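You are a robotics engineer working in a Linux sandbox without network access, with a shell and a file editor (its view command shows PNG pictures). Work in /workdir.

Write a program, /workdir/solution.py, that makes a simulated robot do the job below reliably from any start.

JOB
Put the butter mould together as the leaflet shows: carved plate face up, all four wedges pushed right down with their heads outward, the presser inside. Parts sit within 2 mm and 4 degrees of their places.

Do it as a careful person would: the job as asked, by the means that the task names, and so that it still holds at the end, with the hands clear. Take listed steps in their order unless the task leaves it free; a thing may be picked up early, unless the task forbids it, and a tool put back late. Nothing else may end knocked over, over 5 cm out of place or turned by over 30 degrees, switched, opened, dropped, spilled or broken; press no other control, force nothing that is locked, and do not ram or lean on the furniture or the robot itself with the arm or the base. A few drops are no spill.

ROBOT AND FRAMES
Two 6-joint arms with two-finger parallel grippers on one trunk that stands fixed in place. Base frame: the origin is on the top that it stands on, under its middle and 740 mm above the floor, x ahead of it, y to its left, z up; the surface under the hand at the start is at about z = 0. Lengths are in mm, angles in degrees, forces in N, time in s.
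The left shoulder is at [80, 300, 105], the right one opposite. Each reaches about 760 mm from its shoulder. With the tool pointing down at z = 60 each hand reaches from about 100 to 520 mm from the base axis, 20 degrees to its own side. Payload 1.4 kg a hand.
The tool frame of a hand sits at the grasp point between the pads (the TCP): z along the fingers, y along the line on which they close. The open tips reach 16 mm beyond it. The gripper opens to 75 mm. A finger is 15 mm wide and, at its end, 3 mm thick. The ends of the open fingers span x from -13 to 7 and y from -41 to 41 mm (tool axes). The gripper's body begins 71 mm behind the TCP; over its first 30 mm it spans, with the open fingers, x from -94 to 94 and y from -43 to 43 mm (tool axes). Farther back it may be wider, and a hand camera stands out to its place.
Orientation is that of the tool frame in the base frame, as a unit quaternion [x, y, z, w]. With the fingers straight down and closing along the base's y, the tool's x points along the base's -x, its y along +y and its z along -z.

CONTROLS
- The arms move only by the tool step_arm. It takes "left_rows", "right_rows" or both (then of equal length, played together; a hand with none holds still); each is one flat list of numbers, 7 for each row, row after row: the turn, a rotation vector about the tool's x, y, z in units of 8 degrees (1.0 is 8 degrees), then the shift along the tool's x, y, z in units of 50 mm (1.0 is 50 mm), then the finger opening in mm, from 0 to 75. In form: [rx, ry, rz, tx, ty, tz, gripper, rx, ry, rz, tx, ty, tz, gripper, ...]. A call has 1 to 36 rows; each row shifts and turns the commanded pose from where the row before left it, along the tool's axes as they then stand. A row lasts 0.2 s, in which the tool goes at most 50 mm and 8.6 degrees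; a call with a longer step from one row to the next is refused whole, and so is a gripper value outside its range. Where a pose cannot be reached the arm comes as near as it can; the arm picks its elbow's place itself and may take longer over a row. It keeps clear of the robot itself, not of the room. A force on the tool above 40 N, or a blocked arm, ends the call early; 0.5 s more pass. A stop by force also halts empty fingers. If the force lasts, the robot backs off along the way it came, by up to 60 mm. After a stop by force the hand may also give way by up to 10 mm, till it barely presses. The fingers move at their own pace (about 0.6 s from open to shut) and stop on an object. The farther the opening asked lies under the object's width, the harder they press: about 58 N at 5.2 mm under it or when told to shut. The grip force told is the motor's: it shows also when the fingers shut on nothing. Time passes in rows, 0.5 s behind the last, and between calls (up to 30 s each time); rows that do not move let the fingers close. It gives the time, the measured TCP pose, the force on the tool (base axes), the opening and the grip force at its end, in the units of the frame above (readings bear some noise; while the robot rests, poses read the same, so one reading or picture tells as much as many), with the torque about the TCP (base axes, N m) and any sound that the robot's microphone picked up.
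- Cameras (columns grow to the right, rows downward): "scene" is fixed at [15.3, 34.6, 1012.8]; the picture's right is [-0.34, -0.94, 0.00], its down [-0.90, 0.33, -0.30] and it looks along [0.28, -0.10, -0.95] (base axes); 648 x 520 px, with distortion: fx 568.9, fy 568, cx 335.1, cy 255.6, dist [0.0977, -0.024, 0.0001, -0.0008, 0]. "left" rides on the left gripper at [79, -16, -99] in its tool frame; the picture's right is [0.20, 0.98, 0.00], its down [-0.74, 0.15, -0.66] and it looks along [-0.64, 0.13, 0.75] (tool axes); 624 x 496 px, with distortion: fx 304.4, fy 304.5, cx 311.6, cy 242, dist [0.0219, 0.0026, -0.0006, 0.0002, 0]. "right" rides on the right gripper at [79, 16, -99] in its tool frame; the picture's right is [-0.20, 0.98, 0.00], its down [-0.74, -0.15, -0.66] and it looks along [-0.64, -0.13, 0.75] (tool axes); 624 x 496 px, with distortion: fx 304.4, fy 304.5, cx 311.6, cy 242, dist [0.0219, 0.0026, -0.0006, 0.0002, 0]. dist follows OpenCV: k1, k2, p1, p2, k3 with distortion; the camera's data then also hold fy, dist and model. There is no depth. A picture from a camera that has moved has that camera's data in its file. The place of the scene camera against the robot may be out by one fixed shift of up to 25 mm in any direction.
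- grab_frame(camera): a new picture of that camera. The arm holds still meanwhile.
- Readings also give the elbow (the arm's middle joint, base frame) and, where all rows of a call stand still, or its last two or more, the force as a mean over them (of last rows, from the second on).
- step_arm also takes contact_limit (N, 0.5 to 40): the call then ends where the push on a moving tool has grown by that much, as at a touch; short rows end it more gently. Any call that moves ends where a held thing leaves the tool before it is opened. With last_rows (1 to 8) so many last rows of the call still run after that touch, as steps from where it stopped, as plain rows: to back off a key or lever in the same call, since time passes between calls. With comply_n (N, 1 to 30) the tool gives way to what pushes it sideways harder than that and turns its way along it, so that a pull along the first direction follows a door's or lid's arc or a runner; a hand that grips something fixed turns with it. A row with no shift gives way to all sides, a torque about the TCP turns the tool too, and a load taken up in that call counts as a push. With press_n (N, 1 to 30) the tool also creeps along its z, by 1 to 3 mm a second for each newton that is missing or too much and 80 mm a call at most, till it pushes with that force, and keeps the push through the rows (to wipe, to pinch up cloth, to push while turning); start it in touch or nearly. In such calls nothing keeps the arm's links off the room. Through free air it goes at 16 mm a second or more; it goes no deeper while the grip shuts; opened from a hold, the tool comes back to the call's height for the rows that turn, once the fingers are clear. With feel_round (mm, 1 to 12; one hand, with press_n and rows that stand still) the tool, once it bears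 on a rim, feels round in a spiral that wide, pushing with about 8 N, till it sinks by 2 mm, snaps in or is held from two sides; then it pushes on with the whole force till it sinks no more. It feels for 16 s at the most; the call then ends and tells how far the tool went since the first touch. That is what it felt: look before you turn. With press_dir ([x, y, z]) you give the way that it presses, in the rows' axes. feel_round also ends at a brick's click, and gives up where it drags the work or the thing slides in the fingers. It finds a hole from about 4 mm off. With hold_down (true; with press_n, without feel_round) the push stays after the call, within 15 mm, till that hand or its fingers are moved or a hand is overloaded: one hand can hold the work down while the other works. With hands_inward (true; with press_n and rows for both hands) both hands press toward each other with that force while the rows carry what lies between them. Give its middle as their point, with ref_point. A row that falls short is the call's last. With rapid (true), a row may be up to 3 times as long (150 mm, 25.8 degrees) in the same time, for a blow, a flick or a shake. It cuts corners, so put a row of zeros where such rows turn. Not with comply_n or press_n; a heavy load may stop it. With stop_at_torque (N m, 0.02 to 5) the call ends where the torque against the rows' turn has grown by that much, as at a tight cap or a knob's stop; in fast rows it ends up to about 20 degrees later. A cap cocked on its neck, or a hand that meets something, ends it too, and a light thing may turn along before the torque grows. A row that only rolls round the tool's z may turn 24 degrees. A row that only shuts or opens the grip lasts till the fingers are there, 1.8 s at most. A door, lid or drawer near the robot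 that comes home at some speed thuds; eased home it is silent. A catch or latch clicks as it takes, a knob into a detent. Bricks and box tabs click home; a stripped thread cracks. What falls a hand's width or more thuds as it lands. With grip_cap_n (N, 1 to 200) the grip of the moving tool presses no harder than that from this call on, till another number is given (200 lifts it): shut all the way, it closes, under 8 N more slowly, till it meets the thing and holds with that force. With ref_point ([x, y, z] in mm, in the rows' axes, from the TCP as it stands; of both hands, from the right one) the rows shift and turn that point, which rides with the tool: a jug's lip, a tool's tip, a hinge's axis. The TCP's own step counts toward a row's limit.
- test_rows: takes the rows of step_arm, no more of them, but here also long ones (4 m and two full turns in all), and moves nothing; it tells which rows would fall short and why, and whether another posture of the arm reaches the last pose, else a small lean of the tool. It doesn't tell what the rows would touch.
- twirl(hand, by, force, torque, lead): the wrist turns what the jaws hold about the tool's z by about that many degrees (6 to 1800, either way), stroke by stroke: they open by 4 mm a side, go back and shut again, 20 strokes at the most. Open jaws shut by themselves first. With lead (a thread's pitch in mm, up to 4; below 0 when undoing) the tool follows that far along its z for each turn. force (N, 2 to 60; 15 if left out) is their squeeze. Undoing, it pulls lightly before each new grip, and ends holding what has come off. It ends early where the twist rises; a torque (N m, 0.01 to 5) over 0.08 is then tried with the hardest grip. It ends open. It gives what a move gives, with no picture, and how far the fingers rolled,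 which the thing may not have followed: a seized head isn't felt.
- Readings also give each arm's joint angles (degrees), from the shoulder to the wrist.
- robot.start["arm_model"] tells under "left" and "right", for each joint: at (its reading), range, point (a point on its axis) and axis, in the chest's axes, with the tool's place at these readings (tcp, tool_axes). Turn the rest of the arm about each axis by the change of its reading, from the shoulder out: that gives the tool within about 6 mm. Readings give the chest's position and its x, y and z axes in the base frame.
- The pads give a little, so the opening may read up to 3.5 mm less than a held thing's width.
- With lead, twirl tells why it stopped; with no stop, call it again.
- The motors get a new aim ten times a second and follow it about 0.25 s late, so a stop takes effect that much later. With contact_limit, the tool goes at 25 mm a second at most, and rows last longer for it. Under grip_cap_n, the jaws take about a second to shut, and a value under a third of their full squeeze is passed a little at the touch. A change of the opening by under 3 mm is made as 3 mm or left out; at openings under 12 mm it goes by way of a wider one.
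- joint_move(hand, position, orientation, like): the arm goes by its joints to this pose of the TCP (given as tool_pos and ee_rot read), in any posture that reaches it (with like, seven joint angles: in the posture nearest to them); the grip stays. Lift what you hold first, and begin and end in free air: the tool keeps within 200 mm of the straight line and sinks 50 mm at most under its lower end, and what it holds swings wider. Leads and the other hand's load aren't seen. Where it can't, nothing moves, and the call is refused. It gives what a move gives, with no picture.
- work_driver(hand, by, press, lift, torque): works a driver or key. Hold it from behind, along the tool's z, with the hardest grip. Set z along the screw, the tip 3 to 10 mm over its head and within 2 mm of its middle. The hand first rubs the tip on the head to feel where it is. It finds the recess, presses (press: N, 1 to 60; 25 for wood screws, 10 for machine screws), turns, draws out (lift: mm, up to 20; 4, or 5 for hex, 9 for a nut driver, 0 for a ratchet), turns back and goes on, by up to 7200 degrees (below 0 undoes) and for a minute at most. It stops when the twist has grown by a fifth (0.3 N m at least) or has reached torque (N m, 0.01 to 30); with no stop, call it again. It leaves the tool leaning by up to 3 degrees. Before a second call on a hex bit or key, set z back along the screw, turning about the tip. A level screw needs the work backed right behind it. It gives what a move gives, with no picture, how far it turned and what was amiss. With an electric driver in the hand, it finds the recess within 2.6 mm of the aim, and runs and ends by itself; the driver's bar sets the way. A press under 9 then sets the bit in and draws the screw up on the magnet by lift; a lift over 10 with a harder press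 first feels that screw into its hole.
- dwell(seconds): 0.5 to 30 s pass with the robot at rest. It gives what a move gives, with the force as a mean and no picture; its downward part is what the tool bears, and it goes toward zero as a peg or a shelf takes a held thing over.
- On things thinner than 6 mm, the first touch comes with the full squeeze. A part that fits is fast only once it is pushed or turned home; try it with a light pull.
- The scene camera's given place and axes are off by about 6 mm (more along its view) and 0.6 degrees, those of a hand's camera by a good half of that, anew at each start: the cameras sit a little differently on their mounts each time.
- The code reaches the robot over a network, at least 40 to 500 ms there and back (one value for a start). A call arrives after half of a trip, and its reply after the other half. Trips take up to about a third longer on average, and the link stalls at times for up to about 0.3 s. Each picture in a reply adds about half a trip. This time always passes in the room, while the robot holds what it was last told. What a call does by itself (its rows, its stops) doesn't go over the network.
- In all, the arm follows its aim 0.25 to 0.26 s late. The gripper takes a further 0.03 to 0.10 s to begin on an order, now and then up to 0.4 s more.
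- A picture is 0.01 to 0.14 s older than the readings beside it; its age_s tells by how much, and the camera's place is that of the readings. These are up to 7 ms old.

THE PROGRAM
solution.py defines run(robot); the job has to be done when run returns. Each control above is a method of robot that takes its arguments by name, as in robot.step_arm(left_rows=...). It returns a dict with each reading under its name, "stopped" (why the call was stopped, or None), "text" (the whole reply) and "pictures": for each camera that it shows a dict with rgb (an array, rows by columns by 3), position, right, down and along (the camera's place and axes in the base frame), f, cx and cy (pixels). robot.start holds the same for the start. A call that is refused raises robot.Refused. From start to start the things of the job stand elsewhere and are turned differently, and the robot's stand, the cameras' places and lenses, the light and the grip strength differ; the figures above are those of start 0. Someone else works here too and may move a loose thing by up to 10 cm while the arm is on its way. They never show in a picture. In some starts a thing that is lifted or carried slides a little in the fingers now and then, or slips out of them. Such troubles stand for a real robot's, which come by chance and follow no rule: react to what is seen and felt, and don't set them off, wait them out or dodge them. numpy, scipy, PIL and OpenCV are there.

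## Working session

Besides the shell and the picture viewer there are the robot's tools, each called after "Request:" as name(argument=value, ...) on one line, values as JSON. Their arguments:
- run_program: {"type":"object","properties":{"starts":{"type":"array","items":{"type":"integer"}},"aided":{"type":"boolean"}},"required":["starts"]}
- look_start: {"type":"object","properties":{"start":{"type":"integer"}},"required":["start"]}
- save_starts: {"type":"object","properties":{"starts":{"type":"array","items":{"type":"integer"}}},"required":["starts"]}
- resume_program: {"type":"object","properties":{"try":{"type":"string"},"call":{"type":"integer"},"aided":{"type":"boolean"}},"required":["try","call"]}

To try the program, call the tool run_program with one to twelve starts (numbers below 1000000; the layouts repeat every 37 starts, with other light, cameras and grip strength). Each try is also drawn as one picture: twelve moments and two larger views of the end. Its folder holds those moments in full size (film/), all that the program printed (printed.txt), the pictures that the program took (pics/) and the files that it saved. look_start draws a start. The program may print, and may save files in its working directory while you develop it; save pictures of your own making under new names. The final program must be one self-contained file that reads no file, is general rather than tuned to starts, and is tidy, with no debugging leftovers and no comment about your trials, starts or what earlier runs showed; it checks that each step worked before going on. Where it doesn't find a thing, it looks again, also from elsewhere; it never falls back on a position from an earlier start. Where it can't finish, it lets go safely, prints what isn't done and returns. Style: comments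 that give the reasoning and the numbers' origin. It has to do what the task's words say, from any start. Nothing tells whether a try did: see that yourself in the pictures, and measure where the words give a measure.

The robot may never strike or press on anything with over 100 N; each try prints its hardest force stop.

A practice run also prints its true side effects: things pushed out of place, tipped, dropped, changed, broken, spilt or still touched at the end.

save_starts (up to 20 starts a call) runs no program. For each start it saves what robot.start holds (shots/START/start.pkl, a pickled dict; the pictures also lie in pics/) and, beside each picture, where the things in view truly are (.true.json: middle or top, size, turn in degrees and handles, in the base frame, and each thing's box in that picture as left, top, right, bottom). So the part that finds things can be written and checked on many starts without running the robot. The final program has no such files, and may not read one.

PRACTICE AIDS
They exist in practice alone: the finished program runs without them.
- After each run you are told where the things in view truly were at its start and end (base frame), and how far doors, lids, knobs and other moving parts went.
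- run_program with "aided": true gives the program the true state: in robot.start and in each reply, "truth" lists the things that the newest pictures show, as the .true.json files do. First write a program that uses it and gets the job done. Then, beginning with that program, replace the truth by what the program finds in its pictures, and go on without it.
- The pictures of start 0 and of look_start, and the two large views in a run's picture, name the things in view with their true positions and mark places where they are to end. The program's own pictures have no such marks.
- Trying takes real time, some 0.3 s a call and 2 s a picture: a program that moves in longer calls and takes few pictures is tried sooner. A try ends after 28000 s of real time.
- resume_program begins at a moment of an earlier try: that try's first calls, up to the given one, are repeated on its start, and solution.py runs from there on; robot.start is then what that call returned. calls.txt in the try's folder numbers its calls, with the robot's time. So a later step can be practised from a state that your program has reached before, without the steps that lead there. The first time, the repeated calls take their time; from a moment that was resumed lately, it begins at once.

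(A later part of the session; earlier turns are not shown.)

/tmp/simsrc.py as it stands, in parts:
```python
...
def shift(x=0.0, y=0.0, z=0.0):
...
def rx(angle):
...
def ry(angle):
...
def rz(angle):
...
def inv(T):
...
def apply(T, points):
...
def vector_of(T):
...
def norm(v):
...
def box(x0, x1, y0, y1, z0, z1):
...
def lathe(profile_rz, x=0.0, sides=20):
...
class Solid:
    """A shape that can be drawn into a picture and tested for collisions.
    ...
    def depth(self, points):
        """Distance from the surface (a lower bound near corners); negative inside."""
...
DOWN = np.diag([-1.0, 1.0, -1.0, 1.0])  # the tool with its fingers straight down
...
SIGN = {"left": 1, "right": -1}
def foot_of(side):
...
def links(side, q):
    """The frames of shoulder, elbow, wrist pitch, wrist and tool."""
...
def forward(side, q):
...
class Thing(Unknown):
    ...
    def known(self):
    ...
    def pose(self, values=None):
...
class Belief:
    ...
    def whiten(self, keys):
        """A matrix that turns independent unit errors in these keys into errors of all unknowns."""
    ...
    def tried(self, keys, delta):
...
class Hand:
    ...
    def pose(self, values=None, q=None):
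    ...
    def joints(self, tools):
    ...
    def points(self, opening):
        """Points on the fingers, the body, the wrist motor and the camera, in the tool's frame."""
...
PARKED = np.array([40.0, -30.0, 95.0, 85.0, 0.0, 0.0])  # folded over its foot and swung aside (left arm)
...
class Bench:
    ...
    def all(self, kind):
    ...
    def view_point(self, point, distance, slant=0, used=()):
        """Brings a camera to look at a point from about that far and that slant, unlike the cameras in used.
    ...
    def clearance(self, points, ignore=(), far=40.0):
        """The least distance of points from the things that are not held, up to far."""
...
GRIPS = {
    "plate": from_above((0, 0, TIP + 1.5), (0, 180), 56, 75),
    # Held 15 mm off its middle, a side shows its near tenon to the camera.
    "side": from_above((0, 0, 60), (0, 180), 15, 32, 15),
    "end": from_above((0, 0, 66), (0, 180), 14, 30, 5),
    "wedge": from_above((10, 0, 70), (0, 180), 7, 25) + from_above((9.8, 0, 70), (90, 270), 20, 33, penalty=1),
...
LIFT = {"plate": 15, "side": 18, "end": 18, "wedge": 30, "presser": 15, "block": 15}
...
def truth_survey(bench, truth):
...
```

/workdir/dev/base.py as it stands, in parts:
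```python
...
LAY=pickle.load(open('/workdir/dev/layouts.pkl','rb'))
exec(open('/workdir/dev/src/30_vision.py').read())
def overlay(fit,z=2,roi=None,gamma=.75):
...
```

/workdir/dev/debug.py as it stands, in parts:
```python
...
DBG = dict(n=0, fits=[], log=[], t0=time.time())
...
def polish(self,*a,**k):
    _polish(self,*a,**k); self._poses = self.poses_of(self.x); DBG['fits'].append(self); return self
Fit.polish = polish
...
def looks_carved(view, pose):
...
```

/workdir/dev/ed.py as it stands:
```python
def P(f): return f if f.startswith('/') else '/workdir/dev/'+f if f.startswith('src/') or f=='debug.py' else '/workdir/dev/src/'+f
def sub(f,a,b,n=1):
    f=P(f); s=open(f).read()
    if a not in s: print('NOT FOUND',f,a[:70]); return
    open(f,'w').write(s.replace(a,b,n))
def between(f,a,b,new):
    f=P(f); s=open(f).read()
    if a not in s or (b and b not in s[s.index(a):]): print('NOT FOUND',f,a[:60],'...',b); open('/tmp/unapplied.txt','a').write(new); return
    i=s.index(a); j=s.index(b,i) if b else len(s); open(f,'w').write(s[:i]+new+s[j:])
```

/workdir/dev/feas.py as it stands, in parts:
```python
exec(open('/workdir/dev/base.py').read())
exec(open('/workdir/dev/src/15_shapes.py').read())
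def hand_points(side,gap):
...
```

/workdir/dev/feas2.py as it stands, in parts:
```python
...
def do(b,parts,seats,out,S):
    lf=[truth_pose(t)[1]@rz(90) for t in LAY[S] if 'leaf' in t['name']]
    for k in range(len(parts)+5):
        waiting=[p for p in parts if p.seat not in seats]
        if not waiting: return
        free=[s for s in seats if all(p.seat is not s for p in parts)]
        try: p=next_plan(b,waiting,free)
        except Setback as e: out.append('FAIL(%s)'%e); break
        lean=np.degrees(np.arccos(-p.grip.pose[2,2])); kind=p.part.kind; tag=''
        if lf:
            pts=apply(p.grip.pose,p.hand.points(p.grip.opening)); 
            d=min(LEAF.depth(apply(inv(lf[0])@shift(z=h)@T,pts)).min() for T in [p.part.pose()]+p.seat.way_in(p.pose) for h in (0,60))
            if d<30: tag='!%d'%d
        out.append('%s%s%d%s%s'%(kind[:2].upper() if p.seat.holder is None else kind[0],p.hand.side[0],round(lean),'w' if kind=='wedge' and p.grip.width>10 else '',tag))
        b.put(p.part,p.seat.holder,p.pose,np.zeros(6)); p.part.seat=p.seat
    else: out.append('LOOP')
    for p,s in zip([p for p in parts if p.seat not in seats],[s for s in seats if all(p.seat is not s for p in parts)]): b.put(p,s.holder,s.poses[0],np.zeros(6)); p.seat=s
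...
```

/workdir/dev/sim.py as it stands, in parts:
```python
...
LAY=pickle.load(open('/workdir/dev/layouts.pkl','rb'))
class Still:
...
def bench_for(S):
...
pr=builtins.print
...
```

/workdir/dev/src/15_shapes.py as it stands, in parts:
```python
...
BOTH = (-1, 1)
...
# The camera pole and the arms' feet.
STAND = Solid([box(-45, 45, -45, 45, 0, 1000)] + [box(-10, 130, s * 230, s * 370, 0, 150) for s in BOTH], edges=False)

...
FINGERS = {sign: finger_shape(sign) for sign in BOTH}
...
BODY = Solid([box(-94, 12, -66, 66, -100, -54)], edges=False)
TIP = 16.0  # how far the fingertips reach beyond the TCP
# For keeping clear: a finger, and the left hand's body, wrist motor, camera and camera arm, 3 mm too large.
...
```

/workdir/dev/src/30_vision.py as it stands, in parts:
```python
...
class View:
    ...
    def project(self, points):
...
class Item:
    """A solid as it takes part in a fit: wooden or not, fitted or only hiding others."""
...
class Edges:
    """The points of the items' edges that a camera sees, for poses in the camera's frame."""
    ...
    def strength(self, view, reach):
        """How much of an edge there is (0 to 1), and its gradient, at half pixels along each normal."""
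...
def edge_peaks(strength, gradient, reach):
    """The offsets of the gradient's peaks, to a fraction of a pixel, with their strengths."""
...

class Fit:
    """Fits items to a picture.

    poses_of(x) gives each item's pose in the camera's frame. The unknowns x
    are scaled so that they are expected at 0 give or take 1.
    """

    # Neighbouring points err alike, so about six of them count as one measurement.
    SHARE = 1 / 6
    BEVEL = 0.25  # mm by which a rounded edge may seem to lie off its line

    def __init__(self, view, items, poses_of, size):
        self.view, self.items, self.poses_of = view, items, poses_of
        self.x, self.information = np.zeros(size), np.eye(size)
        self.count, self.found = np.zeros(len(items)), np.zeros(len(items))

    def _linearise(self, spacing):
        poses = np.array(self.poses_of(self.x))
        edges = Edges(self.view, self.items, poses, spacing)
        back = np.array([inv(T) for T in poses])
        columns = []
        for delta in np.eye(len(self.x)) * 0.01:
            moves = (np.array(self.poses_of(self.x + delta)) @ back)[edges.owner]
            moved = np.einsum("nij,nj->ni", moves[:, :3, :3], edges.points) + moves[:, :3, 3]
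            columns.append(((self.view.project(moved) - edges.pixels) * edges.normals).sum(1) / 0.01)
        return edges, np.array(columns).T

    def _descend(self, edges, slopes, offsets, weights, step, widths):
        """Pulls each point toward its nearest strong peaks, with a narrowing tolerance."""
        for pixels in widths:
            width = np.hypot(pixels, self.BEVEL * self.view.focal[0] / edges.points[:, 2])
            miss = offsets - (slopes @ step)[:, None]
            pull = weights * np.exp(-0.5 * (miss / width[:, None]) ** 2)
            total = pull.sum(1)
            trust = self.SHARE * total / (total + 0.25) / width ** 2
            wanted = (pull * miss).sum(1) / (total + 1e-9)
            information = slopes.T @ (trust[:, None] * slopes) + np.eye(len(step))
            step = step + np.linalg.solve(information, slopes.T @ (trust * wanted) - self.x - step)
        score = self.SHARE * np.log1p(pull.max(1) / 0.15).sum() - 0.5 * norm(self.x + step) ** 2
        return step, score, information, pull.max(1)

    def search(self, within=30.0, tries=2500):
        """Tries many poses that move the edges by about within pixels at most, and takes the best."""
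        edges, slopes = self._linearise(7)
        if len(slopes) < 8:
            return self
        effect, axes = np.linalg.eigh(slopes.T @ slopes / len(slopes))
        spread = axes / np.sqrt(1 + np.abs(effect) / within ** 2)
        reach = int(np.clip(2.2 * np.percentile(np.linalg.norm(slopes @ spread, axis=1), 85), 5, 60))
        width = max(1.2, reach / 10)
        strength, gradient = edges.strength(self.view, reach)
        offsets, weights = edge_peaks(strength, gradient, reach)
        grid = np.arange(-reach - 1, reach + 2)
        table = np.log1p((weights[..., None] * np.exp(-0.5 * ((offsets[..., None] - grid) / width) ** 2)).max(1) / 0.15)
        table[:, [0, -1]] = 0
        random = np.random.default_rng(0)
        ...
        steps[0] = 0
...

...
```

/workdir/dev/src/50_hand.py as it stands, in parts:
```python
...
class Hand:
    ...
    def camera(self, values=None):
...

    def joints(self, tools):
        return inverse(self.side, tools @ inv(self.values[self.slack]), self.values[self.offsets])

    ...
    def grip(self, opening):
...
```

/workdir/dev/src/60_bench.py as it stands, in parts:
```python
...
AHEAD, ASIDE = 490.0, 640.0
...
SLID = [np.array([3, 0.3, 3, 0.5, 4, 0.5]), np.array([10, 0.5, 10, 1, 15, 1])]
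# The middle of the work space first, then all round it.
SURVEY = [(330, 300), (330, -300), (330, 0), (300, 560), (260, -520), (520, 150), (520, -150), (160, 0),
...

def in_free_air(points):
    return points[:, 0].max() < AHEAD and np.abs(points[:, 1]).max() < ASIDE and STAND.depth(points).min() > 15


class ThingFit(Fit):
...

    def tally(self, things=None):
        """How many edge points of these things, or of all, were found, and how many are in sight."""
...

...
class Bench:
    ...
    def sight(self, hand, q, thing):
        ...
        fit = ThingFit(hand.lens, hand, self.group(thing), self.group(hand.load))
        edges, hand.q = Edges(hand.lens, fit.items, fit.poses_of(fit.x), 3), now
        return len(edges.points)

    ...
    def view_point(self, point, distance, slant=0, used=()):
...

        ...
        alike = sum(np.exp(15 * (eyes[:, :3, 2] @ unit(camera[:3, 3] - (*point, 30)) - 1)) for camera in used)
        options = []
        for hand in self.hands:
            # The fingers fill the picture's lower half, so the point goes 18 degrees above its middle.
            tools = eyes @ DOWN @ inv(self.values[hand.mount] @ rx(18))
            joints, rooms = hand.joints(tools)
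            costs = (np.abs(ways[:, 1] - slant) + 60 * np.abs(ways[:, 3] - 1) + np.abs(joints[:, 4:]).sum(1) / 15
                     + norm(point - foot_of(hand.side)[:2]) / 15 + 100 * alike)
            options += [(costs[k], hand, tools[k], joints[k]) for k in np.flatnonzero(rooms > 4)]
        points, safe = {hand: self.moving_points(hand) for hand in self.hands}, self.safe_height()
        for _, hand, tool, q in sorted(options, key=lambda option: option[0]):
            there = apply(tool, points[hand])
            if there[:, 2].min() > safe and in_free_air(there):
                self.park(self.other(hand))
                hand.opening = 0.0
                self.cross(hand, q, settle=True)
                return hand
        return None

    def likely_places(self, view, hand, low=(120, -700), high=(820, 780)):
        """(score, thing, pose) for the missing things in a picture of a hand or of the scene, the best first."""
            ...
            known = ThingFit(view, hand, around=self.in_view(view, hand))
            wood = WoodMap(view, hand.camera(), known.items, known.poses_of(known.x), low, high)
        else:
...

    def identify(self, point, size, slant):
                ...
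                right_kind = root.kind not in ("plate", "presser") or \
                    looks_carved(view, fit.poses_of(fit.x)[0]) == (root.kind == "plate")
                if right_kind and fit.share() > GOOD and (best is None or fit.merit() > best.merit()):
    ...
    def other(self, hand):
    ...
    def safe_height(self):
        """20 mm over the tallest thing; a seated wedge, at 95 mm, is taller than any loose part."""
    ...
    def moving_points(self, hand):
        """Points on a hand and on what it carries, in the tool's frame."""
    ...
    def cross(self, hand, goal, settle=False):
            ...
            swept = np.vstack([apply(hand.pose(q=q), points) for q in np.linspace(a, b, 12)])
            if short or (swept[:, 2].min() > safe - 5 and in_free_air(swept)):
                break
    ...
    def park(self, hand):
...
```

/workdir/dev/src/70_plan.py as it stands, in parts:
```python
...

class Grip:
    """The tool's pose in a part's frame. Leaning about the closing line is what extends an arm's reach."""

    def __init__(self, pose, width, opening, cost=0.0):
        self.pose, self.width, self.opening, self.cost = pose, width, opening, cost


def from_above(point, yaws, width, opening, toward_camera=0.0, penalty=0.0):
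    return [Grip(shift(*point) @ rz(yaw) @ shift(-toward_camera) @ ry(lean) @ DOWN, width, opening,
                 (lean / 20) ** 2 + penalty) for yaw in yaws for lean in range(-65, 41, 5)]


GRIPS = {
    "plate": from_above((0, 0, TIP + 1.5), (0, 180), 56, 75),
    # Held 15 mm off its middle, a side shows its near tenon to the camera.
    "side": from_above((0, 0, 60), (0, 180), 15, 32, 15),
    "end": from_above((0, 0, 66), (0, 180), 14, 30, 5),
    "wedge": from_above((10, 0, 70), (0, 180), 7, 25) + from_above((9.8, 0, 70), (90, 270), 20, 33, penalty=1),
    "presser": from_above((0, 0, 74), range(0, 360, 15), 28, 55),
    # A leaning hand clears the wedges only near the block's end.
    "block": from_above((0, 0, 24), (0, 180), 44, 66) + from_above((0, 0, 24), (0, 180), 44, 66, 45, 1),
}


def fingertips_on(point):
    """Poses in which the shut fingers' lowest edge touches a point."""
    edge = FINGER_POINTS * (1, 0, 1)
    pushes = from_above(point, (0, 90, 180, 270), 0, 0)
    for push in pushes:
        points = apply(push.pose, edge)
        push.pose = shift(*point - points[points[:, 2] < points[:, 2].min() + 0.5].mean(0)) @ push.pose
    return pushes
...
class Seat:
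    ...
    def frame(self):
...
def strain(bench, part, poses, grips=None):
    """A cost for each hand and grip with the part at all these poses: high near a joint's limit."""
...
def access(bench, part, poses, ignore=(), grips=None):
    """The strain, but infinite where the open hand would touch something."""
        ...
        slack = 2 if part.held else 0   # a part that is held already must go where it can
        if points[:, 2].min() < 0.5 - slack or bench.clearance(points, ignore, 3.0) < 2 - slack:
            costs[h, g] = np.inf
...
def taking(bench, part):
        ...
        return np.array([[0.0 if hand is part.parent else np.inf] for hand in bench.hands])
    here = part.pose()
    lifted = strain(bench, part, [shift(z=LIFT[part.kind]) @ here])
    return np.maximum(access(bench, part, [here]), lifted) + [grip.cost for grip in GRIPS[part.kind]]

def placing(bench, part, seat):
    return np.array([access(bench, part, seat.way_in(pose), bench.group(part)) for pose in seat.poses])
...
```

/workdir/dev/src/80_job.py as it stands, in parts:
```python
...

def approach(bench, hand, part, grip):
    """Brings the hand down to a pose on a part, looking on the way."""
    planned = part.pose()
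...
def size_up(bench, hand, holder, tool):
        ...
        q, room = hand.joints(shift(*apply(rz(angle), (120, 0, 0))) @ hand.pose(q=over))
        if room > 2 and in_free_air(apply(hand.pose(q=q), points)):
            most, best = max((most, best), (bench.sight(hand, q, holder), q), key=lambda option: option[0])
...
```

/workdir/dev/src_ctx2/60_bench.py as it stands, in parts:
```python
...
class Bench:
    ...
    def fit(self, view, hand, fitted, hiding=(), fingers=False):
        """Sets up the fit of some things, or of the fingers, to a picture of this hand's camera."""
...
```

View /workdir/v/m.jpg

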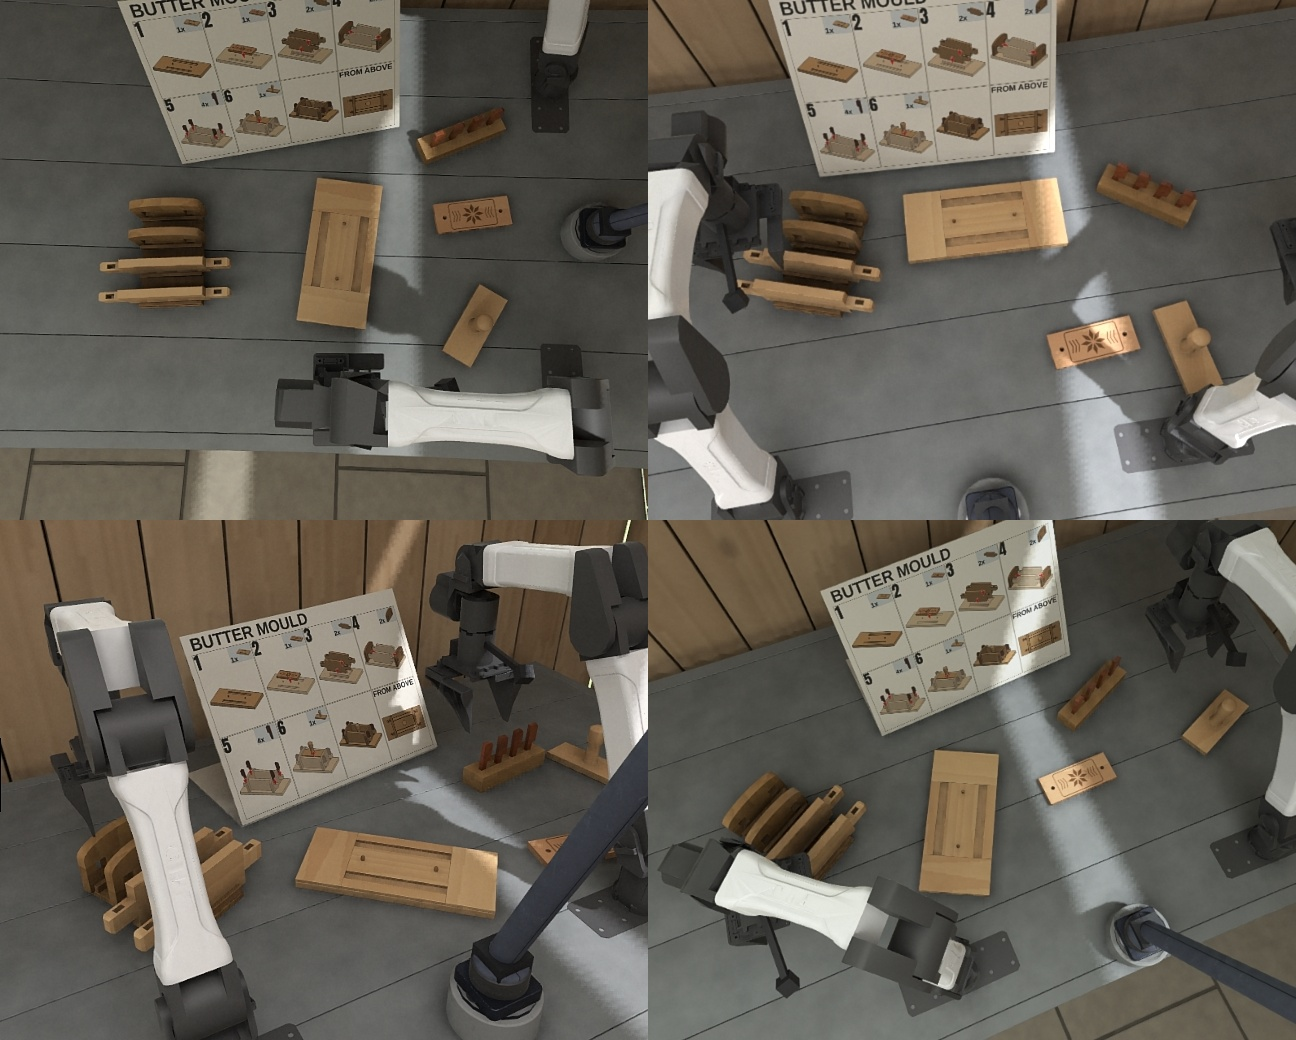

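```bash
cd /workdir; cat > /tmp/a.py <<'E'
import sys; sys.path.insert(0,'/workdir/dev')
from sim import *
def show(b,part,grips=None):
    grips=grips or GRIPS[part.kind]
    for h,hand in enumerate(b.hands):
        out=[]
        for g in grips:
            T=part.pose()@g.pose; q,r=hand.joints(T); r2=hand.joints(shift(z=LIFT[part.kind])@T)[1]
            pts=apply(T,hand.points(g.opening))
            out.append((min(r,r2),np.degrees(np.arccos(-g.pose[2,2])),b.clearance(pts,(),20),pts[:,2].min(),q))
        out.sort(key=lambda o:-o[0])
        for o in out[:4]: pr(part.kind,hand.side,'room %.1f lean %.0f clear %.1f low %.1f'%o[:4],o[4])
b=bench_for(16); show(b,b.all('plate')[0])
b=bench_for(17); show(b,b.all('end')[1])
b=bench_for(6); show(b,b.all('end')[1])
b=Bench(Still(1)); truth_survey(b,list(LAY[1])+[dict(name='drying rack',centre=[761,63,10],yaw=-86,foot_top_z=[0,20])])
for p in b.all('side')+b.all('end'): pr(p.pose()[:3,3]); show(b,p)
pr([t for t in LAY[1] if 'side' in t['name'] or 'end' in t['name']][:1])
E
python3 /tmp/a.py; ls shots | head -100 | tr '\n' ' '
```

```text
plate left room 32.7 lean 65 clear -11.6 low -48.4 [-73.68  46.31  87.25 -15.86 -24.58 -12.32]
plate left room 27.6 lean 60 clear -12.9 low -37.8 [-74.2   47.06  81.54  -5.7  -22.98 -14.17]
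plate left room 22.0 lean 55 clear -14.2 low -26.7 [-74.76  48.69  74.73   4.56 -21.23 -15.79]
plate left room 16.1 lean 50 clear -15.5 low -15.3 [-75.33  51.31  66.57  15.07 -19.38 -17.17]
plate right room 25.2 lean 10 clear -15.8 low 1.0 [ 27.27 -21.92 149.73  58.43  -7.84  51.3 ]
plate right room 24.9 lean 15 clear -14.8 low 1.0 [ 31.21 -17.08 148.69  58.6  -11.05  46.8 ]
plate right room 24.5 lean 20 clear -13.8 low 1.1 [ 34.55 -11.92 147.51  58.98 -13.86  42.67]
plate right room 24.4 lean 5 clear -16.9 low 1.2 [ 22.66 -26.32 150.6   58.49  -4.16  56.23]
end left room 0.4 lean 15 clear 7.7 low 57.5 [ 39.56  49.26  49.99  82.77 -14.87  82.18]
end left room 0.4 lean 10 clear 7.7 low 57.5 [37.94 48.44 49.87 82.73 -9.95 83.97]
end left room 0.2 lean 20 clear 7.7 low 57.6 [ 41.09  50.32  49.91  83.05 -19.74  80.34]
end left room 0.1 lean 5 clear 7.7 low 57.7 [36.24 47.89 49.56 82.93 -4.99 85.74]
end right room -96.7 lean 65 clear 7.7 low 8.1 [56.27 80.32 13.76 44.52 55.71 43.15]
end right room -100.8 lean 60 clear 7.7 low 18.7 [56.88 79.37 13.76 50.79 51.78 47.15]
end right room -104.9 lean 55 clear 7.7 low 29.8 [57.54 78.58 13.76 56.04 47.65 50.2 ]
end right room -105.2 lean 40 clear 7.7 low 59.2 [  56.36   80.39   13.76   66.76   35.84 -120.59]
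end left room 3.6 lean 25 clear 7.7 low 57.8 [-26.15  48.58  55.12  80.08  24.73 -81.02]
end left room 3.6 lean 20 clear 7.7 low 57.6 [-24.69  47.54  54.89  80.    19.86 -82.88]
end left room 3.4 lean 30 clear 7.7 low 58.1 [-27.5   49.88  55.13  80.44  29.55 -79.06]
end left room 3.3 lean 15 clear 7.7 low 57.5 [-23.13  46.74  54.46  80.17  14.94 -84.69]
end right room 11.3 lean 65 clear -2.1 low 8.1 [41.79 53.82 59.44  5.1  27.13 13.82]
end right room 5.7 lean 60 clear 2.7 low 18.7 [42.32 57.29 49.08 17.24 25.4  15.91]
end right room -0.1 lean 55 clear 7.7 low 29.8 [42.87 64.   32.71 32.   23.5  17.73]
end right room -6.3 lean 50 clear 7.7 low 41.2 [43.44 72.26 13.76 47.67 21.48 19.28]
[755.56 140.81   8.  ]
side left room 3.5 lean 65 clear 5.8 low 2.1 [-17.16  63.49  42.91  10.17  19.09   9.29]
side left room -2.0 lean 60 clear 7.7 low 12.7 [-16.8   73.83  18.59  29.28  17.91  10.75]
side left room -8.0 lean 55 clear 8.2 low 23.8 [-16.42  74.92  13.76  38.08  16.61  12.06]
side left room -14.2 lean 50 clear 8.2 low 35.2 [-16.03  73.91  13.76  44.09  15.21  13.19]
side right room -37.3 lean 65 clear 5.8 low 2.1 [ 38.11  79.88  13.76  25.75 -30.55 -15.98]
side right room -42.5 lean 60 clear 7.7 low 12.7 [ 37.65  78.57  13.76  32.42 -28.68 -18.41]
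side right room -48.0 lean 55 clear 8.2 low 23.8 [ 37.16  77.47  13.76  38.68 -26.62 -20.55]
side right room -51.2 lean 40 clear 2.5 low 53.2 [ 37.15  79.36  13.76  51.79 -20.58 153.42]
[759.19  88.94   8.  ]
side left room -3.5 lean 65 clear 5.8 low 2.1 [-21.83  78.12  13.76  25.51  23.26  11.56]
side left room -8.9 lean 60 clear 7.7 low 12.7 [-21.41  76.63  13.76  32.2   21.82  13.36]
side left room -14.7 lean 55 clear 8.2 low 23.8 [-20.97  75.39  13.76  38.53  20.23  14.96]
side left room -20.8 lean 50 clear 8.2 low 35.2 [-20.51  74.4   13.76  44.52  18.53  16.34]
side right room -28.0 lean 65 clear 5.8 low 2.1 [ 34.43  79.5   13.76  25.14 -27.32 -13.94]
side right room -33.2 lean 60 clear 7.7 low 12.7 [ 34.    78.15  13.76  31.78 -25.66 -16.1 ]
side right room -38.8 lean 55 clear 8.2 low 23.8 [ 33.54  77.01  13.76  38.05 -23.82 -18.  ]
side right room -42.0 lean 40 clear 2.5 low 53.2 [ 33.52  78.97  13.76  51.14 -18.47 156.55]
[762.81  37.06   8.  ]
end left room -14.9 lean 65 clear 7.7 low 8.1 [-25.71  78.13  13.76  26.34  26.69  13.56]
end left room -20.2 lean 60 clear 7.7 low 18.7 [-25.26  76.72  13.76  33.01  25.04  15.65]
end left room -26.0 lean 55 clear 7.7 low 29.8 [-24.78  75.55  13.76  39.31  23.23  17.49]
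end left room -32.0 lean 50 clear 7.7 low 41.2 [-24.28  74.61  13.76  45.24  21.28  19.08]
end right room -23.0 lean 65 clear 7.5 low 8.1 [ 30.05  78.73  13.76  24.94 -23.46 -11.67]
end right room -28.4 lean 60 clear 7.5 low 18.7 [ 29.67  77.37  13.76  31.51 -22.03 -13.51]
end right room -34.1 lean 55 clear 7.7 low 29.8 [ 29.26  76.23  13.76  37.76 -20.46 -15.14]
end right room -40.2 lean 50 clear 7.7 low 41.2 [ 28.84  75.31  13.76  43.69 -18.77 -16.57]
[766.44 -14.81   8.  ]
end left room -24.0 lean 65 clear 7.7 low 8.1 [-29.66  78.58  13.76  26.91  30.15  15.72]
end left room -29.3 lean 60 clear 7.7 low 18.7 [-29.17  77.22  13.76  33.61  28.29  18.1 ]
end left room -34.9 lean 55 clear 7.7 low 29.8 [-28.66  76.09  13.76  39.9   26.23  20.19]
end left room -35.0 lean 40 clear 7.7 low 59.2 [ -29.58   77.78   13.76   53.5    20.83 -153.04]
end right room -15.9 lean 65 clear 7.7 low 8.1 [ 25.82  78.39  13.76  24.52 -19.68  -9.6 ]
end right room -21.4 lean 60 clear 7.7 low 18.7 [ 25.48  76.99  13.76  31.07 -18.49 -11.13]
end right room -27.3 lean 55 clear 7.7 low 29.8 [ 25.13  75.82  13.76  37.31 -17.17 -12.5 ]
end right room -33.4 lean 50 clear 7.7 low 41.2 [ 24.76  74.88  13.76  43.26 -15.75 -13.69]
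[{'name': 'mould side', 'centre': [755.0, 141.0, 43.0], 'size': [220.0, 15.0, 70.0], 'yaw': -176.0, 'tilt': 0, 'foot_top_z': [8.0, 78.0]}]
0 1 10 11 12 13 14 15 16 17 18 19 2 20 21 22 23 24 25 26 27 28 29 3 30 31 32 33 34 35 36 37 38 39 4 5 6 7 8 9 
```

```bash
cd /workdir; head -40 runs/018_start23/debug.txt | cut -c1-220; python3 - <<'E'
import sys; sys.path.insert(0,'/workdir/dev')
from sim import *
M=pickle.load(open('/workdir/runs/018_start23/moves.pkl','rb'))
for m in M[-5:]: pr(m['side'],m['call'],m['q0'],m['want'],m['q'],forward(m['side'],m['q'])[:3,3])
E
ls runs/018_start23 | head -30
```

```text
   places (3.9s) pla 2.00 (345,-345,90) pla 2.00 (345,-345,-90) blo 1.98 (435,-265,90) rac 1.98 (370,235,-7) blo 1.98 (435,-265,-90) boa 1.98 (290,-20,-149) boa 1.98 (290,-20,29) pre 1.98 (345,-345,90)
  look 0 r call 5 (0.0s) 
   places (1.1s) pla 1.98 (355,-340,-97) pla 1.98 (355,-340,82) pre 1.91 (355,-340,82) pre 1.91 (355,-340,-97) pre 1.80 (400,-300,0) pre 1.80 (400,-300,180) blo 1.76 (410,-300,180) blo 1.75 (410,-300,0)
   carved 0.27
   carved 0.28
   carved 0.26
   carved 0.27
   carved 0.19
   carved 0.16
  IDENT 1 r call 5 (2.4s) REJ pla 186/0.99 | REJ pre 206/0.81 | REJ pre 208/0.82 | REJ pre 179/0.41 | REJ pre 187/0.37 | REJ wed 37/0.03 wed 38/0.39 wed 40/0.35 wed 42/0.33 blo 143/0.34 | REJ wed 46/0.30 wed 45/0.22 wed 
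  look 2 r call 7 (0.1s) pla 190/0.97
   places (0.9s) blo 1.94 (455,-255,-90) pre 1.93 (455,-250,90) pre 1.93 (455,-250,-90) blo 1.92 (455,-260,90) pre 1.70 (460,-305,-82) pre 1.70 (460,-305,97) blo 1.65 (460,-310,-82) blo 1.63 (460,-315,97)
   carved 0.13
   carved 0.13
   carved 0.14
   carved 0.12
  IDENT 3 r call 7 (2.0s) wed 58/0.90 wed 47/0.89 wed 52/0.94 wed 46/0.78 blo 147/0.93 | REJ pre 216/0.49 | REJ pre 214/0.50 | REJ wed 46/0.61 wed 52/0.73 wed 54/0.74 wed 63/0.59 blo 146/0.73 | REJ pre 168/0.33 | REJ pre
  look 4 l call 10 (0.0s) 
   places (0.7s) rac 1.88 (370,245,-14) rac 1.82 (370,240,172) pre 1.80 (440,240,75) pre 1.80 (440,240,-105) rac 1.78 (360,245,-135) rac 1.75 (360,255,105) pre 1.74 (440,235,135) pre 1.74 (440,235,-45)
   carved 0.14
   carved 0.12
   carved 0.13
   carved 0.14
  IDENT 5 l call 10 (3.5s) REJ sid 234/0.13 sid 211/0.20 end 144/0.47 end 149/0.40 rac 335/0.50 | REJ pre 200/0.29 | REJ pre 192/0.48 | REJ sid 145/0.10 sid 202/0.18 end 142/0.27 end 143/0.21 rac 286/0.15 | REJ sid 192/0
  look 6 r call 13 (0.2s) sid 81/0.91 sid 121/0.88 end 128/0.91 end 131/0.88 rac 135/0.79
   places (0.7s) boa 1.96 (310,-25,-149) boa 1.96 (310,-25,29) pre 1.75 (360,5,119) pre 1.75 (360,5,-59) pre 1.72 (220,-75,119) pre 1.72 (220,-75,-59) boa 1.57 (255,-55,-149) boa 1.57 (255,-55,29)
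   carved 0.00
   carved 0.00
   carved 0.00
   carved 0.00
  IDENT 7 r call 13 (1.4s) boa 392/0.91 | REJ boa 392/0.91 | REJ pre 155/0.27 | REJ pre 160/0.26 | REJ pre 175/0.38 | REJ pre 176/0.37
  look 8 l call 16 (0.1s) sid 247/0.88 sid 149/0.95 end 79/0.91 end 38/0.82 rac 329/0.79
   places (0.9s) pre 1.49 (510,675,0) pre 1.49 (510,675,180) pre 1.48 (475,715,90) pre 1.48 (475,715,-90)
  look 9 r call 19 (0.1s) boa 133/0.89 pla 164/0.96 wed 22/0.91 wed 60/0.75 wed 63/0.78 blo 121/0.98
   places (0.8s) pre 1.29 (220,-365,-172) pre 1.29 (220,-365,7) pre 1.29 (240,-395,75) pre 1.29 (240,-395,-105)
  look 10 l call 22 (0.1s) boa 459/0.94 sid 13/0.92 end 43/0.84 rac 20/0.75
   places (1.0s) pre 1.22 (160,290,165) pre 1.22 (160,290,-14) pre 1.22 (685,120,52) pre 1.22 (685,120,-127)
  look 11 l call 24 (0.1s) sid 102/0.79 rac 46/0.74
   places (0.9s) pre 1.52 (190,710,119) pre 1.52 (190,710,-59) pre 1.42 (160,765,112) pre 1.42 (160,765,-67)
  look 12 r call 27 (0.1s) pla 210/0.93
left 21 [ 40.2  -30.14  95.31  84.88  -0.07   0.13] [-28.62   0.94  88.1   77.25 -20.54  93.39] [-28.82   0.93  88.14  77.23 -20.29  93.76] [294.4  58.2 225. ]
left 23 [-28.71   0.94  88.14  77.31 -20.32  93.62] [ 73.28  -4.94  92.3   83.47 -23.71  81.59] [ 73.29  -5.    92.36  83.49 -23.6   81.61] [238.4 524.  231.9]
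left 25 [ 73.3   -4.97  92.34  83.53 -23.57  81.56] [ 40. -30.  95.  85.   0.   0.] [ 40.07 -29.98  95.01  84.83  -0.12   0.54] [188.6 407.2 261.6]
right 26 [-40.79 -30.2   95.4   84.74   0.87   0.72] [ -78.92  -27.82  109.53   82.49   24.85 -103.3 ] [ -79.14  -27.59  109.45   82.38   24.98 -102.83] [ 204.3 -473.2  236.9]
right 28 [ -79.4   -27.25  109.27   82.37   25.06 -102.6 ] [-40. -30.  95.  85.   0.   0.] [-40.37 -30.23  95.68  84.63   0.19  -0.27] [ 187.5 -407.4  259.3]
calls.txt
debug.txt
film
film.png
log.pkl
look000.jpg
look001.jpg
look002.jpg
look003.jpg
look004.jpg
look005.jpg
look006.jpg
look007.jpg
look008.jpg
look009.jpg
look010.jpg
look011.jpg
look012.jpg
moves.pkl
pics
printed.txt
solution.py
```

```bash
cd /workdir; sed -n 41,44p runs/018_start23/debug.txt | cut -c1-220; cat > /tmp/a.py <<'E'
import sys; sys.path.insert(0,'/workdir/dev')
from sim import *
b=bench_for(23)
def cross(hand,q,settle=False): pr(hand.side,q,hand.pose(q=q)[:3,3])
b.cross=cross; b.park=lambda h:None
for p in [(154,-437),(160,-400),(180,-300),(200,-365),(120,-500),(150,0)]:
    pr(p,end=' '); b.view_point(np.array(p,float),330,25)
for T in links('left',PARKED): pr(T[:3,3])
P=apply(forward('left',PARKED),b.hands[0].points(75)); pr(P.min(0),P.max(0))
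E
python3 /tmp/a.py
```

```text
   places (0.8s) pre 1.62 (165,-435,22) pre 1.62 (165,-435,-157) pre 1.57 (185,-450,75) pre 1.57 (185,-450,-105)
  Traceback (most recent call last):
  File "solution.py", line 1877, in run
    try: _run(Spy(robot))
(154, -437) left [-65.27  40.7   66.88  25.   -37.03 103.48] [ 182.3  -286.62  173.44]
(160, -400) left [-75.76  34.47  60.43  43.05 -11.5  112.51] [ 133.04 -284.39  202.9 ]
(180, -300) left [-79.43  32.34  50.32  66.96   1.13 101.65] [ 117.35 -224.5   215.37]
(200, -365) left [-69.67  28.82  68.99  41.24 -15.54 107.82] [ 173.04 -249.39  202.9 ]
(120, -500) right [-80.29 -31.53 113.82  83.01   2.28 -55.61] [ 128.12 -443.79  185.19]
(150, 0) left [-52.05 -11.47  95.74  83.69 -19.48  27.79] [132.57  85.31 220.81]
[ 75.32 312.86 105.  ]
[-25.8  228.01 333.63]
[124.88 354.44 491.55]
[153.22 378.22 427.46]
[187.71 407.16 261.49]
[ 64.16 276.76 244.13] [255.58 474.54 474.69]
```

View /workdir/runs/018_start23/film.png

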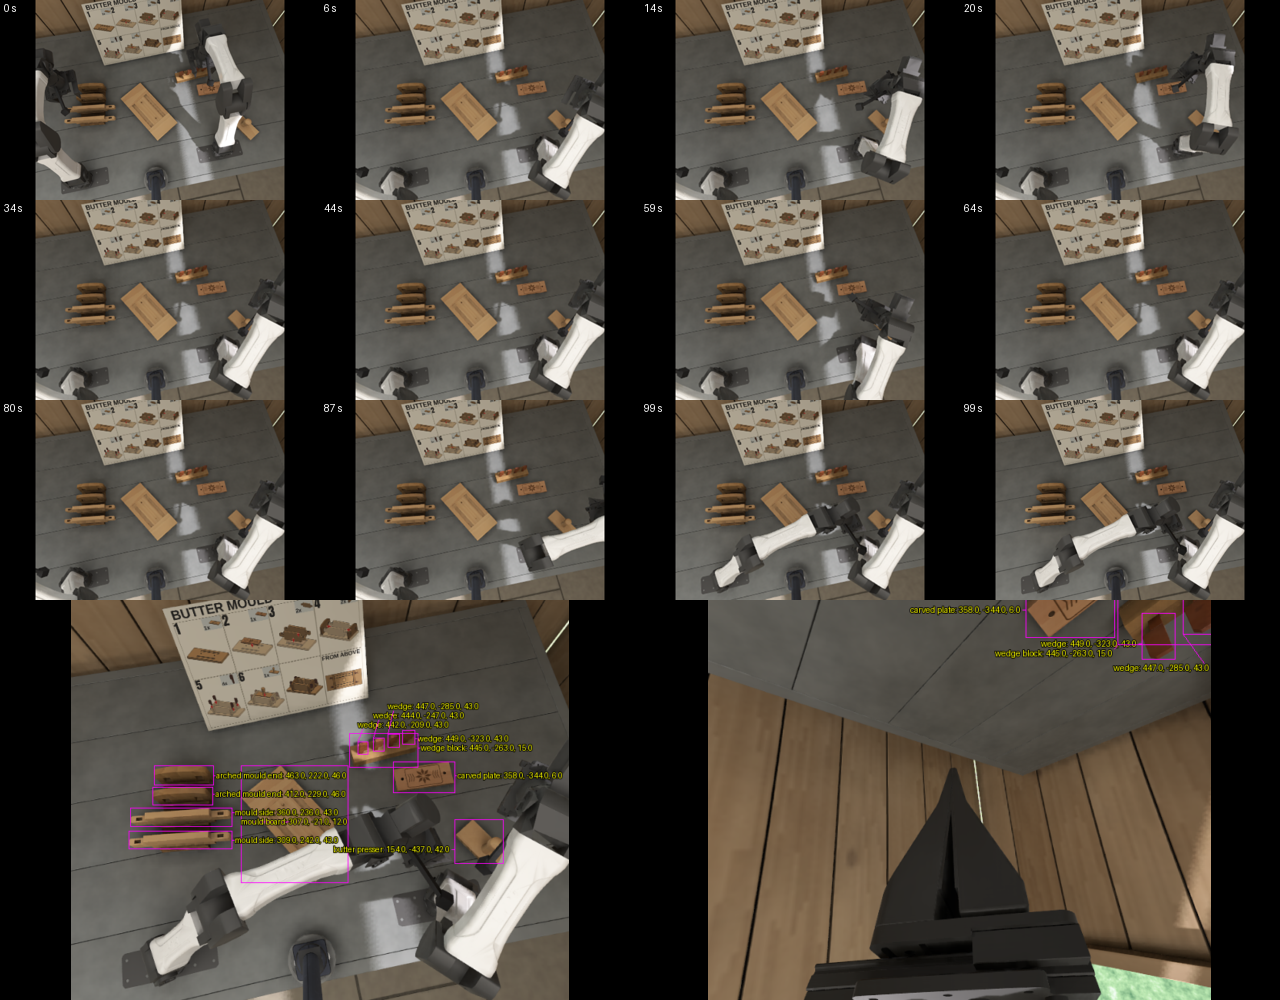

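```bash
cd /workdir; cp -r dev/src dev/src_ctx5; cat > /tmp/e.py <<'E'
import sys; sys.path.insert(0,'/workdir/dev')
from ed import *
# ---- shapes
sub('15_shapes.py','''STAND = Solid([box(-45, 45, -45, 45, 0, 1000)] + [box(-10, 130, s * 230, s * 370, 0, 150) for s in BOTH], edges=False)''',
'''STAND = Solid([box(-45, 45, -45, 45, 0, 1000)] + [lathe([(66, 0), (66, 150)], 60) + (0, s * 300, 0) for s in BOTH],
              edges=False)''')
# ---- multi-view fit
between('30_vision.py','class Fit:',None,'''class Fit:
    """Fits items to one or more pictures.

    poses_of(x) gives, for each picture, each item's pose in the camera's frame.
    The unknowns x are scaled so that they are expected at 0 give or take 1.
    """

    # Neighbouring points err alike, so about six of them count as one measurement.
    SHARE = 1 / 6
    BEVEL = 0.25  # mm by which a rounded edge may seem to lie off its line

    def __init__(self, views, items, poses_of, size):
        self.views, self.items, self.poses_of = views, items, poses_of
        self.x, self.information = np.zeros(size), np.eye(size)
        self.count, self.found = np.zeros(len(items)), np.zeros(len(items))

    @property
    def poses(self):
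        return self.poses_of(self.x)

    def _linearise(self, spacing):
        """The edges in each picture, and how fast each unknown moves each of their points."""
        poses = np.array(self.poses)
        nudged = np.array([self.poses_of(self.x + delta) for delta in np.eye(len(self.x)) * 0.01])
        moves = nudged @ np.linalg.inv(poses)
        sets, slopes = [Edges(view, self.items, these, spacing) for view, these in zip(self.views, poses)], []
        for k, (view, edges) in enumerate(zip(self.views, sets)):
            move = moves[:, k, edges.owner]
            moved = np.einsum("xnij,nj->xni", move[..., :3, :3], edges.points) + move[..., :3, 3]
            pixels = view.project(moved.reshape(-1, 3)).reshape(len(move), -1, 2)
            slopes.append(((pixels - edges.pixels) * edges.normals).sum(-1).T / 0.01)
        return sets, np.vstack(slopes)

    def _peaks(self, sets, reach):
        """For each point: the offsets and strengths of the edges near it, and its own blur in pixels."""
        found = [(*edge_peaks(*edges.strength(view, reach), reach), self.BEVEL * view.focal[0] / edges.points[:, 2])
                 for view, edges in zip(self.views, sets) if len(edges.owner)]
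        return [np.concatenate(column) for column in zip(*found)]

    def _descend(self, slopes, peaks, step, widths):
        """Pulls each point toward its nearest strong peaks, with a narrowing tolerance."""
        offsets, weights, blur = peaks
        for pixels in widths:
            width = np.hypot(pixels, blur)
            miss = offsets - (slopes @ step)[:, None]
            pull = weights * np.exp(-0.5 * (miss / width[:, None]) ** 2)
            total = pull.sum(1)
            trust = self.SHARE * total / (total + 0.25) / width ** 2
            wanted = (pull * miss).sum(1) / (total + 1e-9)
            information = slopes.T @ (trust[:, None] * slopes) + np.eye(len(step))
            step = step + np.linalg.solve(information, slopes.T @ (trust * wanted) - self.x - step)
        score = self.SHARE * np.log1p(pull.max(1) / 0.15).sum() - 0.5 * norm(self.x + step) ** 2
        return step, score, information, pull.max(1)

    def search(self, within=30.0, tries=2500):
        """Tries many poses that move the edges by about within pixels at most, and takes the best."""
        sets, slopes = self._linearise(7)
        if len(slopes) < 8:
            return self
        effect, axes = np.linalg.eigh(slopes.T @ slopes / len(slopes))
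        spread = axes / np.sqrt(1 + np.abs(effect) / within ** 2)
        reach = int(np.clip(2.2 * np.percentile(np.linalg.norm(slopes @ spread, axis=1), 85), 5, 60))
        width = max(1.2, reach / 10)
        peaks = offsets, weights, _ = self._peaks(sets, reach)
        grid = np.arange(-reach - 1, reach + 2)
        table = np.log1p((weights[..., None] * np.exp(-0.5 * ((offsets[..., None] - grid) / width) ** 2)).max(1) / 0.15)
        table[:, [0, -1]] = 0
        random = np.random.default_rng(0)
        steps = random.standard_normal((tries, len(self.x))) @ spread.T * random.uniform(0.3, 1.2, (tries, 1))
        steps[0] = 0
        cells = np.clip(np.rint(steps @ slopes.T).astype(int) + reach + 1, 0, len(grid) - 1)
        scores = table[np.arange(len(slopes)), cells].sum(1)
        widths = np.geomspace(1.5 * width, 1.0, 10)
        found = [self._descend(slopes, peaks, steps[k], widths) for k in [0, *np.argsort(-scores)[:14]]]
        self.x = self.x + max(found, key=lambda result: result[1])[0]
        return self

    def polish(self, rounds=(2.0, 1.0)):
        """Settles on the nearest edges, and counts each item's points in sight and those that found one."""
        for width in rounds:
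            sets, slopes = self._linearise(3)
            if len(slopes) < 8:
                return self
            step, _, self.information, match = self._descend(
                slopes, self._peaks(sets, int(2.5 * width + 1.5)), np.zeros(len(self.x)),
                np.geomspace(width, width * 0.45, 8))
            self.x = self.x + step
        owner = np.concatenate([edges.owner for edges in sets])
        self.count = np.bincount(owner, minlength=len(self.items))
        self.found = np.bincount(owner, match > 0.15, len(self.items))
        return self
''')
# ---- bench
between('60_bench.py','def in_free_air','    def tally','''def trespasses(hand, points):
    """Whether points of a hand come where the other arm parks."""
    return bool(np.any((points[:, 0] < 275) & (SIGN[hand.side] * points[:, 1] < -250)))


def in_free_air(hand, points):
    return points[:, 0].max() < AHEAD and np.abs(points[:, 1]).max() < ASIDE and STAND.depth(points).min() > 15 \\
        and not trespasses(hand, points)


class ThingFit(Fit):
    """The fit of some things, or else of the fingers, to a picture of a hand's camera."""

    def __init__(self, view, hand, fitted=(), around=()):
        self.belief, self.things = hand.belief, [*fitted, *(thing for thing in around if thing not in fitted)]
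        keys = [hand.offsets, hand.slack, hand.mount, *fitted] if fitted else [hand.mount]
        keys += {thing.root: 0 for thing in fitted if thing.root not in keys}
        self.gain = self.belief.whiten(keys)
        hands = list({hand: 0, **{thing.parent: 0 for thing in self.things if thing.held}})
        items = [Item(thing.solid, thing in fitted) for thing in self.things]
        items += [Item(solid, not fitted and solid is not BODY, False, 1.2) for _ in hands for solid in GRIPPER]

        def poses_of(x):
            values = self.belief.tried(keys, self.gain @ x)
            poses = [thing.pose(values) for thing in self.things] + [T for h in hands for T in h.gripper(values)]
            return [inv(hand.camera(values)) @ poses]

        super().__init__([view], items, poses_of, self.gain.shape[1])

''')
sub('15_shapes.py','''TIP = 16.0''','''GRIPPER = [FINGERS[-1], FINGERS[1], BODY]
TIP = 16.0''')
sub('50_hand.py','''    def joints(self, tools):''','''    def gripper(self, values=None):
        """The poses of the solids in GRIPPER."""
        return self.pose(values) @ [shift(y=-self.gap / 2), shift(y=self.gap / 2), np.eye(4)]

    def joints(self, tools):''')
sub('60_bench.py','fit.items, fit.poses_of(fit.x), 3)','fit.items, fit.poses[0], 3)')
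sub('60_bench.py','known.items, known.poses_of(known.x), low','known.items, known.poses[0], low')
sub('60_bench.py','looks_carved(view, fit.poses_of(fit.x)[0])','looks_carved(view, fit.poses[0][0])')
sub('60_bench.py','in_free_air(swept)','in_free_air(hand, swept)')
sub('80_job.py','in_free_air(apply(','in_free_air(hand, apply(')
between('60_bench.py','        options = []\n        for hand in self.hands:','    def likely_places','''        options = []
        for hand, (up, aside, penalty) in itertools.product(self.hands, AIMS):
            tools = eyes @ DOWN @ inv(self.values[hand.mount] @ rx(up) @ ry(aside))
            joints, rooms = hand.joints(tools)
            costs = (np.abs(ways[:, 1] - slant) + 60 * np.abs(ways[:, 3] - 1) + np.abs(joints[:, 4:]).sum(1) / 15
                     + norm(point - foot_of(hand.side)[:2]) / 15 + 100 * alike + penalty)
            options += [(costs[k], hand, tools[k], joints[k]) for k in np.flatnonzero(rooms > 4)]
        points, safe = {hand: self.moving_points(hand) for hand in self.hands}, self.safe_height()
        for _, hand, tool, q in sorted(options, key=lambda option: option[0]):
            there = apply(tool, points[hand])
            if there[:, 2].min() > safe and in_free_air(hand, there):
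                self.park(self.other(hand))
                hand.opening = 0.0
                self.cross(hand, q, settle=True)
                return hand
        return None

''')
sub('60_bench.py','''# The middle of the work space first''','''# The fingers fill a picture's lower middle, so what is looked at goes above or beside them (degrees, cost).
AIMS = [(21, 0, 0), (14, 25, 6), (14, -25, 6), (28, 0, 12)]
# The middle of the work space first''')
sub('debug.py','self._poses = self.poses_of(self.x); DBG','self._poses = self.poses[0]; DBG')
# ---- grips
between('70_plan.py','class Grip:','def fingertips_on','''class Grip:
    """The tool's pose in a part's frame. Leaning about the closing line is what extends an arm's reach.

    A part that stands on its edge may be tipped by the closing fingers; reach is where they close.
    """

    def __init__(self, pose, width, opening, cost=0.0, tipped=0):
        self.pose, self.width, self.opening, self.cost = pose, width, opening, cost
        self.reach = Grip(rx(tipped) @ pose, width, opening + 10) if tipped else self


def from_above(point, yaws, width, opening, toward_camera=0.0, penalty=0.0, tips=(0,)):
    return [Grip(shift(*point) @ rz(yaw) @ shift(-toward_camera) @ ry(lean) @ DOWN, width, opening,
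                 (lean / 20) ** 2 + penalty + abs(tipped) / 2, tipped)
            for yaw in yaws for lean in range(-65, 41, 5) for tipped in tips]


GRIPS = {
    # Off its middle, the plate can be taken from right in front of an arm's foot.
    "plate": [grip for x in (0, -40, 40) for grip in from_above((x, 0, TIP + 1.5), (0, 180), 56, 75, 0, abs(x) / 8)],
    # Held 15 mm off its middle, a side shows its near tenon to the camera.
    "side": from_above((0, 0, 60), (0, 180), 15, 32, 15, tips=(0, -6, 6)),
    "end": from_above((0, 0, 66), (0, 180), 14, 30, 5, tips=(0, -6, 6)),
    "wedge": from_above((10, 0, 70), (0, 180), 7, 25) + from_above((9.8, 0, 70), (90, 270), 20, 33, penalty=1),
    "presser": from_above((0, 0, 74), range(0, 360, 15), 28, 55),
    # A leaning hand clears the wedges only near the block's end.
    "block": from_above((0, 0, 24), (0, 180), 44, 66) + from_above((0, 0, 24), (0, 180), 44, 66, 45, 1),
}


''')
sub('70_plan.py','''bench.clearance(points, ignore, 3.0) < 2 - slack:''','''bench.clearance(points, ignore, 3.0) < 2 - slack \\
                or trespasses(bench.hands[h], points):''')
between('70_plan.py','    here = part.pose()\n    lifted','def placing','''    here, reaches = part.pose(), [grip.reach for grip in GRIPS[part.kind]]
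    lifted = strain(bench, part, [shift(z=LIFT[part.kind]) @ here], reaches)
    return np.maximum(access(bench, part, [here], (), reaches), lifted) + [grip.cost for grip in GRIPS[part.kind]]


''')
sub('80_job.py','''    approach(bench, hand, part, grip)
    error = vector_of(inv(hand.pose()) @ part.pose() @ grip.pose)''','''    approach(bench, hand, part, grip.reach)
    error = vector_of(inv(hand.pose()) @ part.pose() @ grip.reach.pose)''')
E
python3 /tmp/e.py; sed -i "s/round(lean),'w' if/round(lean),'t' if p.grip.reach is not p.grip else 'w' if/" dev/feas2.py; python3 dev/feas2.py "[6,16,17,0,30,33]"; python3 /tmp/a.py
```

```text
6 pr10 sl30 sr45 el20t er55 wr15 wr25 BLr5 wl30 wl30 pr25 BLr5 5s
16 pr5 sl5 sl5 el10 el15 wr5 wr5 wr15 wr15 pr15 5s
17 pl5 sl5 sl5 el5 el0t wl35 wl40 BLr0 wl10 wl10 pr45 BLr0 6s
0 pr5 sl15 sl30 el10 er45 wr0 wr20 wr5 wr35 pr20 4s
30 pl40 sl15 sl40 el15 el50 wr5 wr25 wr45 BLr0 wl25 pr35 BLr0 5s
33 pr35 sl5 sl10 el0 er45 wr10 wr5 wr15 wr15 pr15 5s
(154, -437) right [-40.92 -31.75 104.3   80.38   0.55 -64.53] [ 229.96 -392.68  238.03]
(160, -400) right [-59.7  -42.93 108.54  82.23  11.4  -70.08] [ 197.88 -390.45  252.46]
(180, -300) right [ 14.37 -31.55 113.89  81.79   6.53 -43.19] [ 193.46 -215.43  186.56]
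(200, -365) right [ -8.69 -33.76 104.97  81.71  -0.47 -66.51] [ 243.62 -288.64  238.03]
(120, -500) right [-66.49 -25.1  101.08  79.48  11.83 -41.41] [ 195.96 -455.68  238.03]
(150, 0) right [ 51.39 -13.02  94.87  83.63  17.33 -28.21] [139.22 -89.63 227.34]
[ 75.32 312.86 105.  ]
[-25.8  228.01 333.63]
[124.88 354.44 491.55]
[153.22 378.22 427.46]
[187.71 407.16 261.49]
[ 64.16 276.76 244.13] [255.58 474.54 474.69]
```

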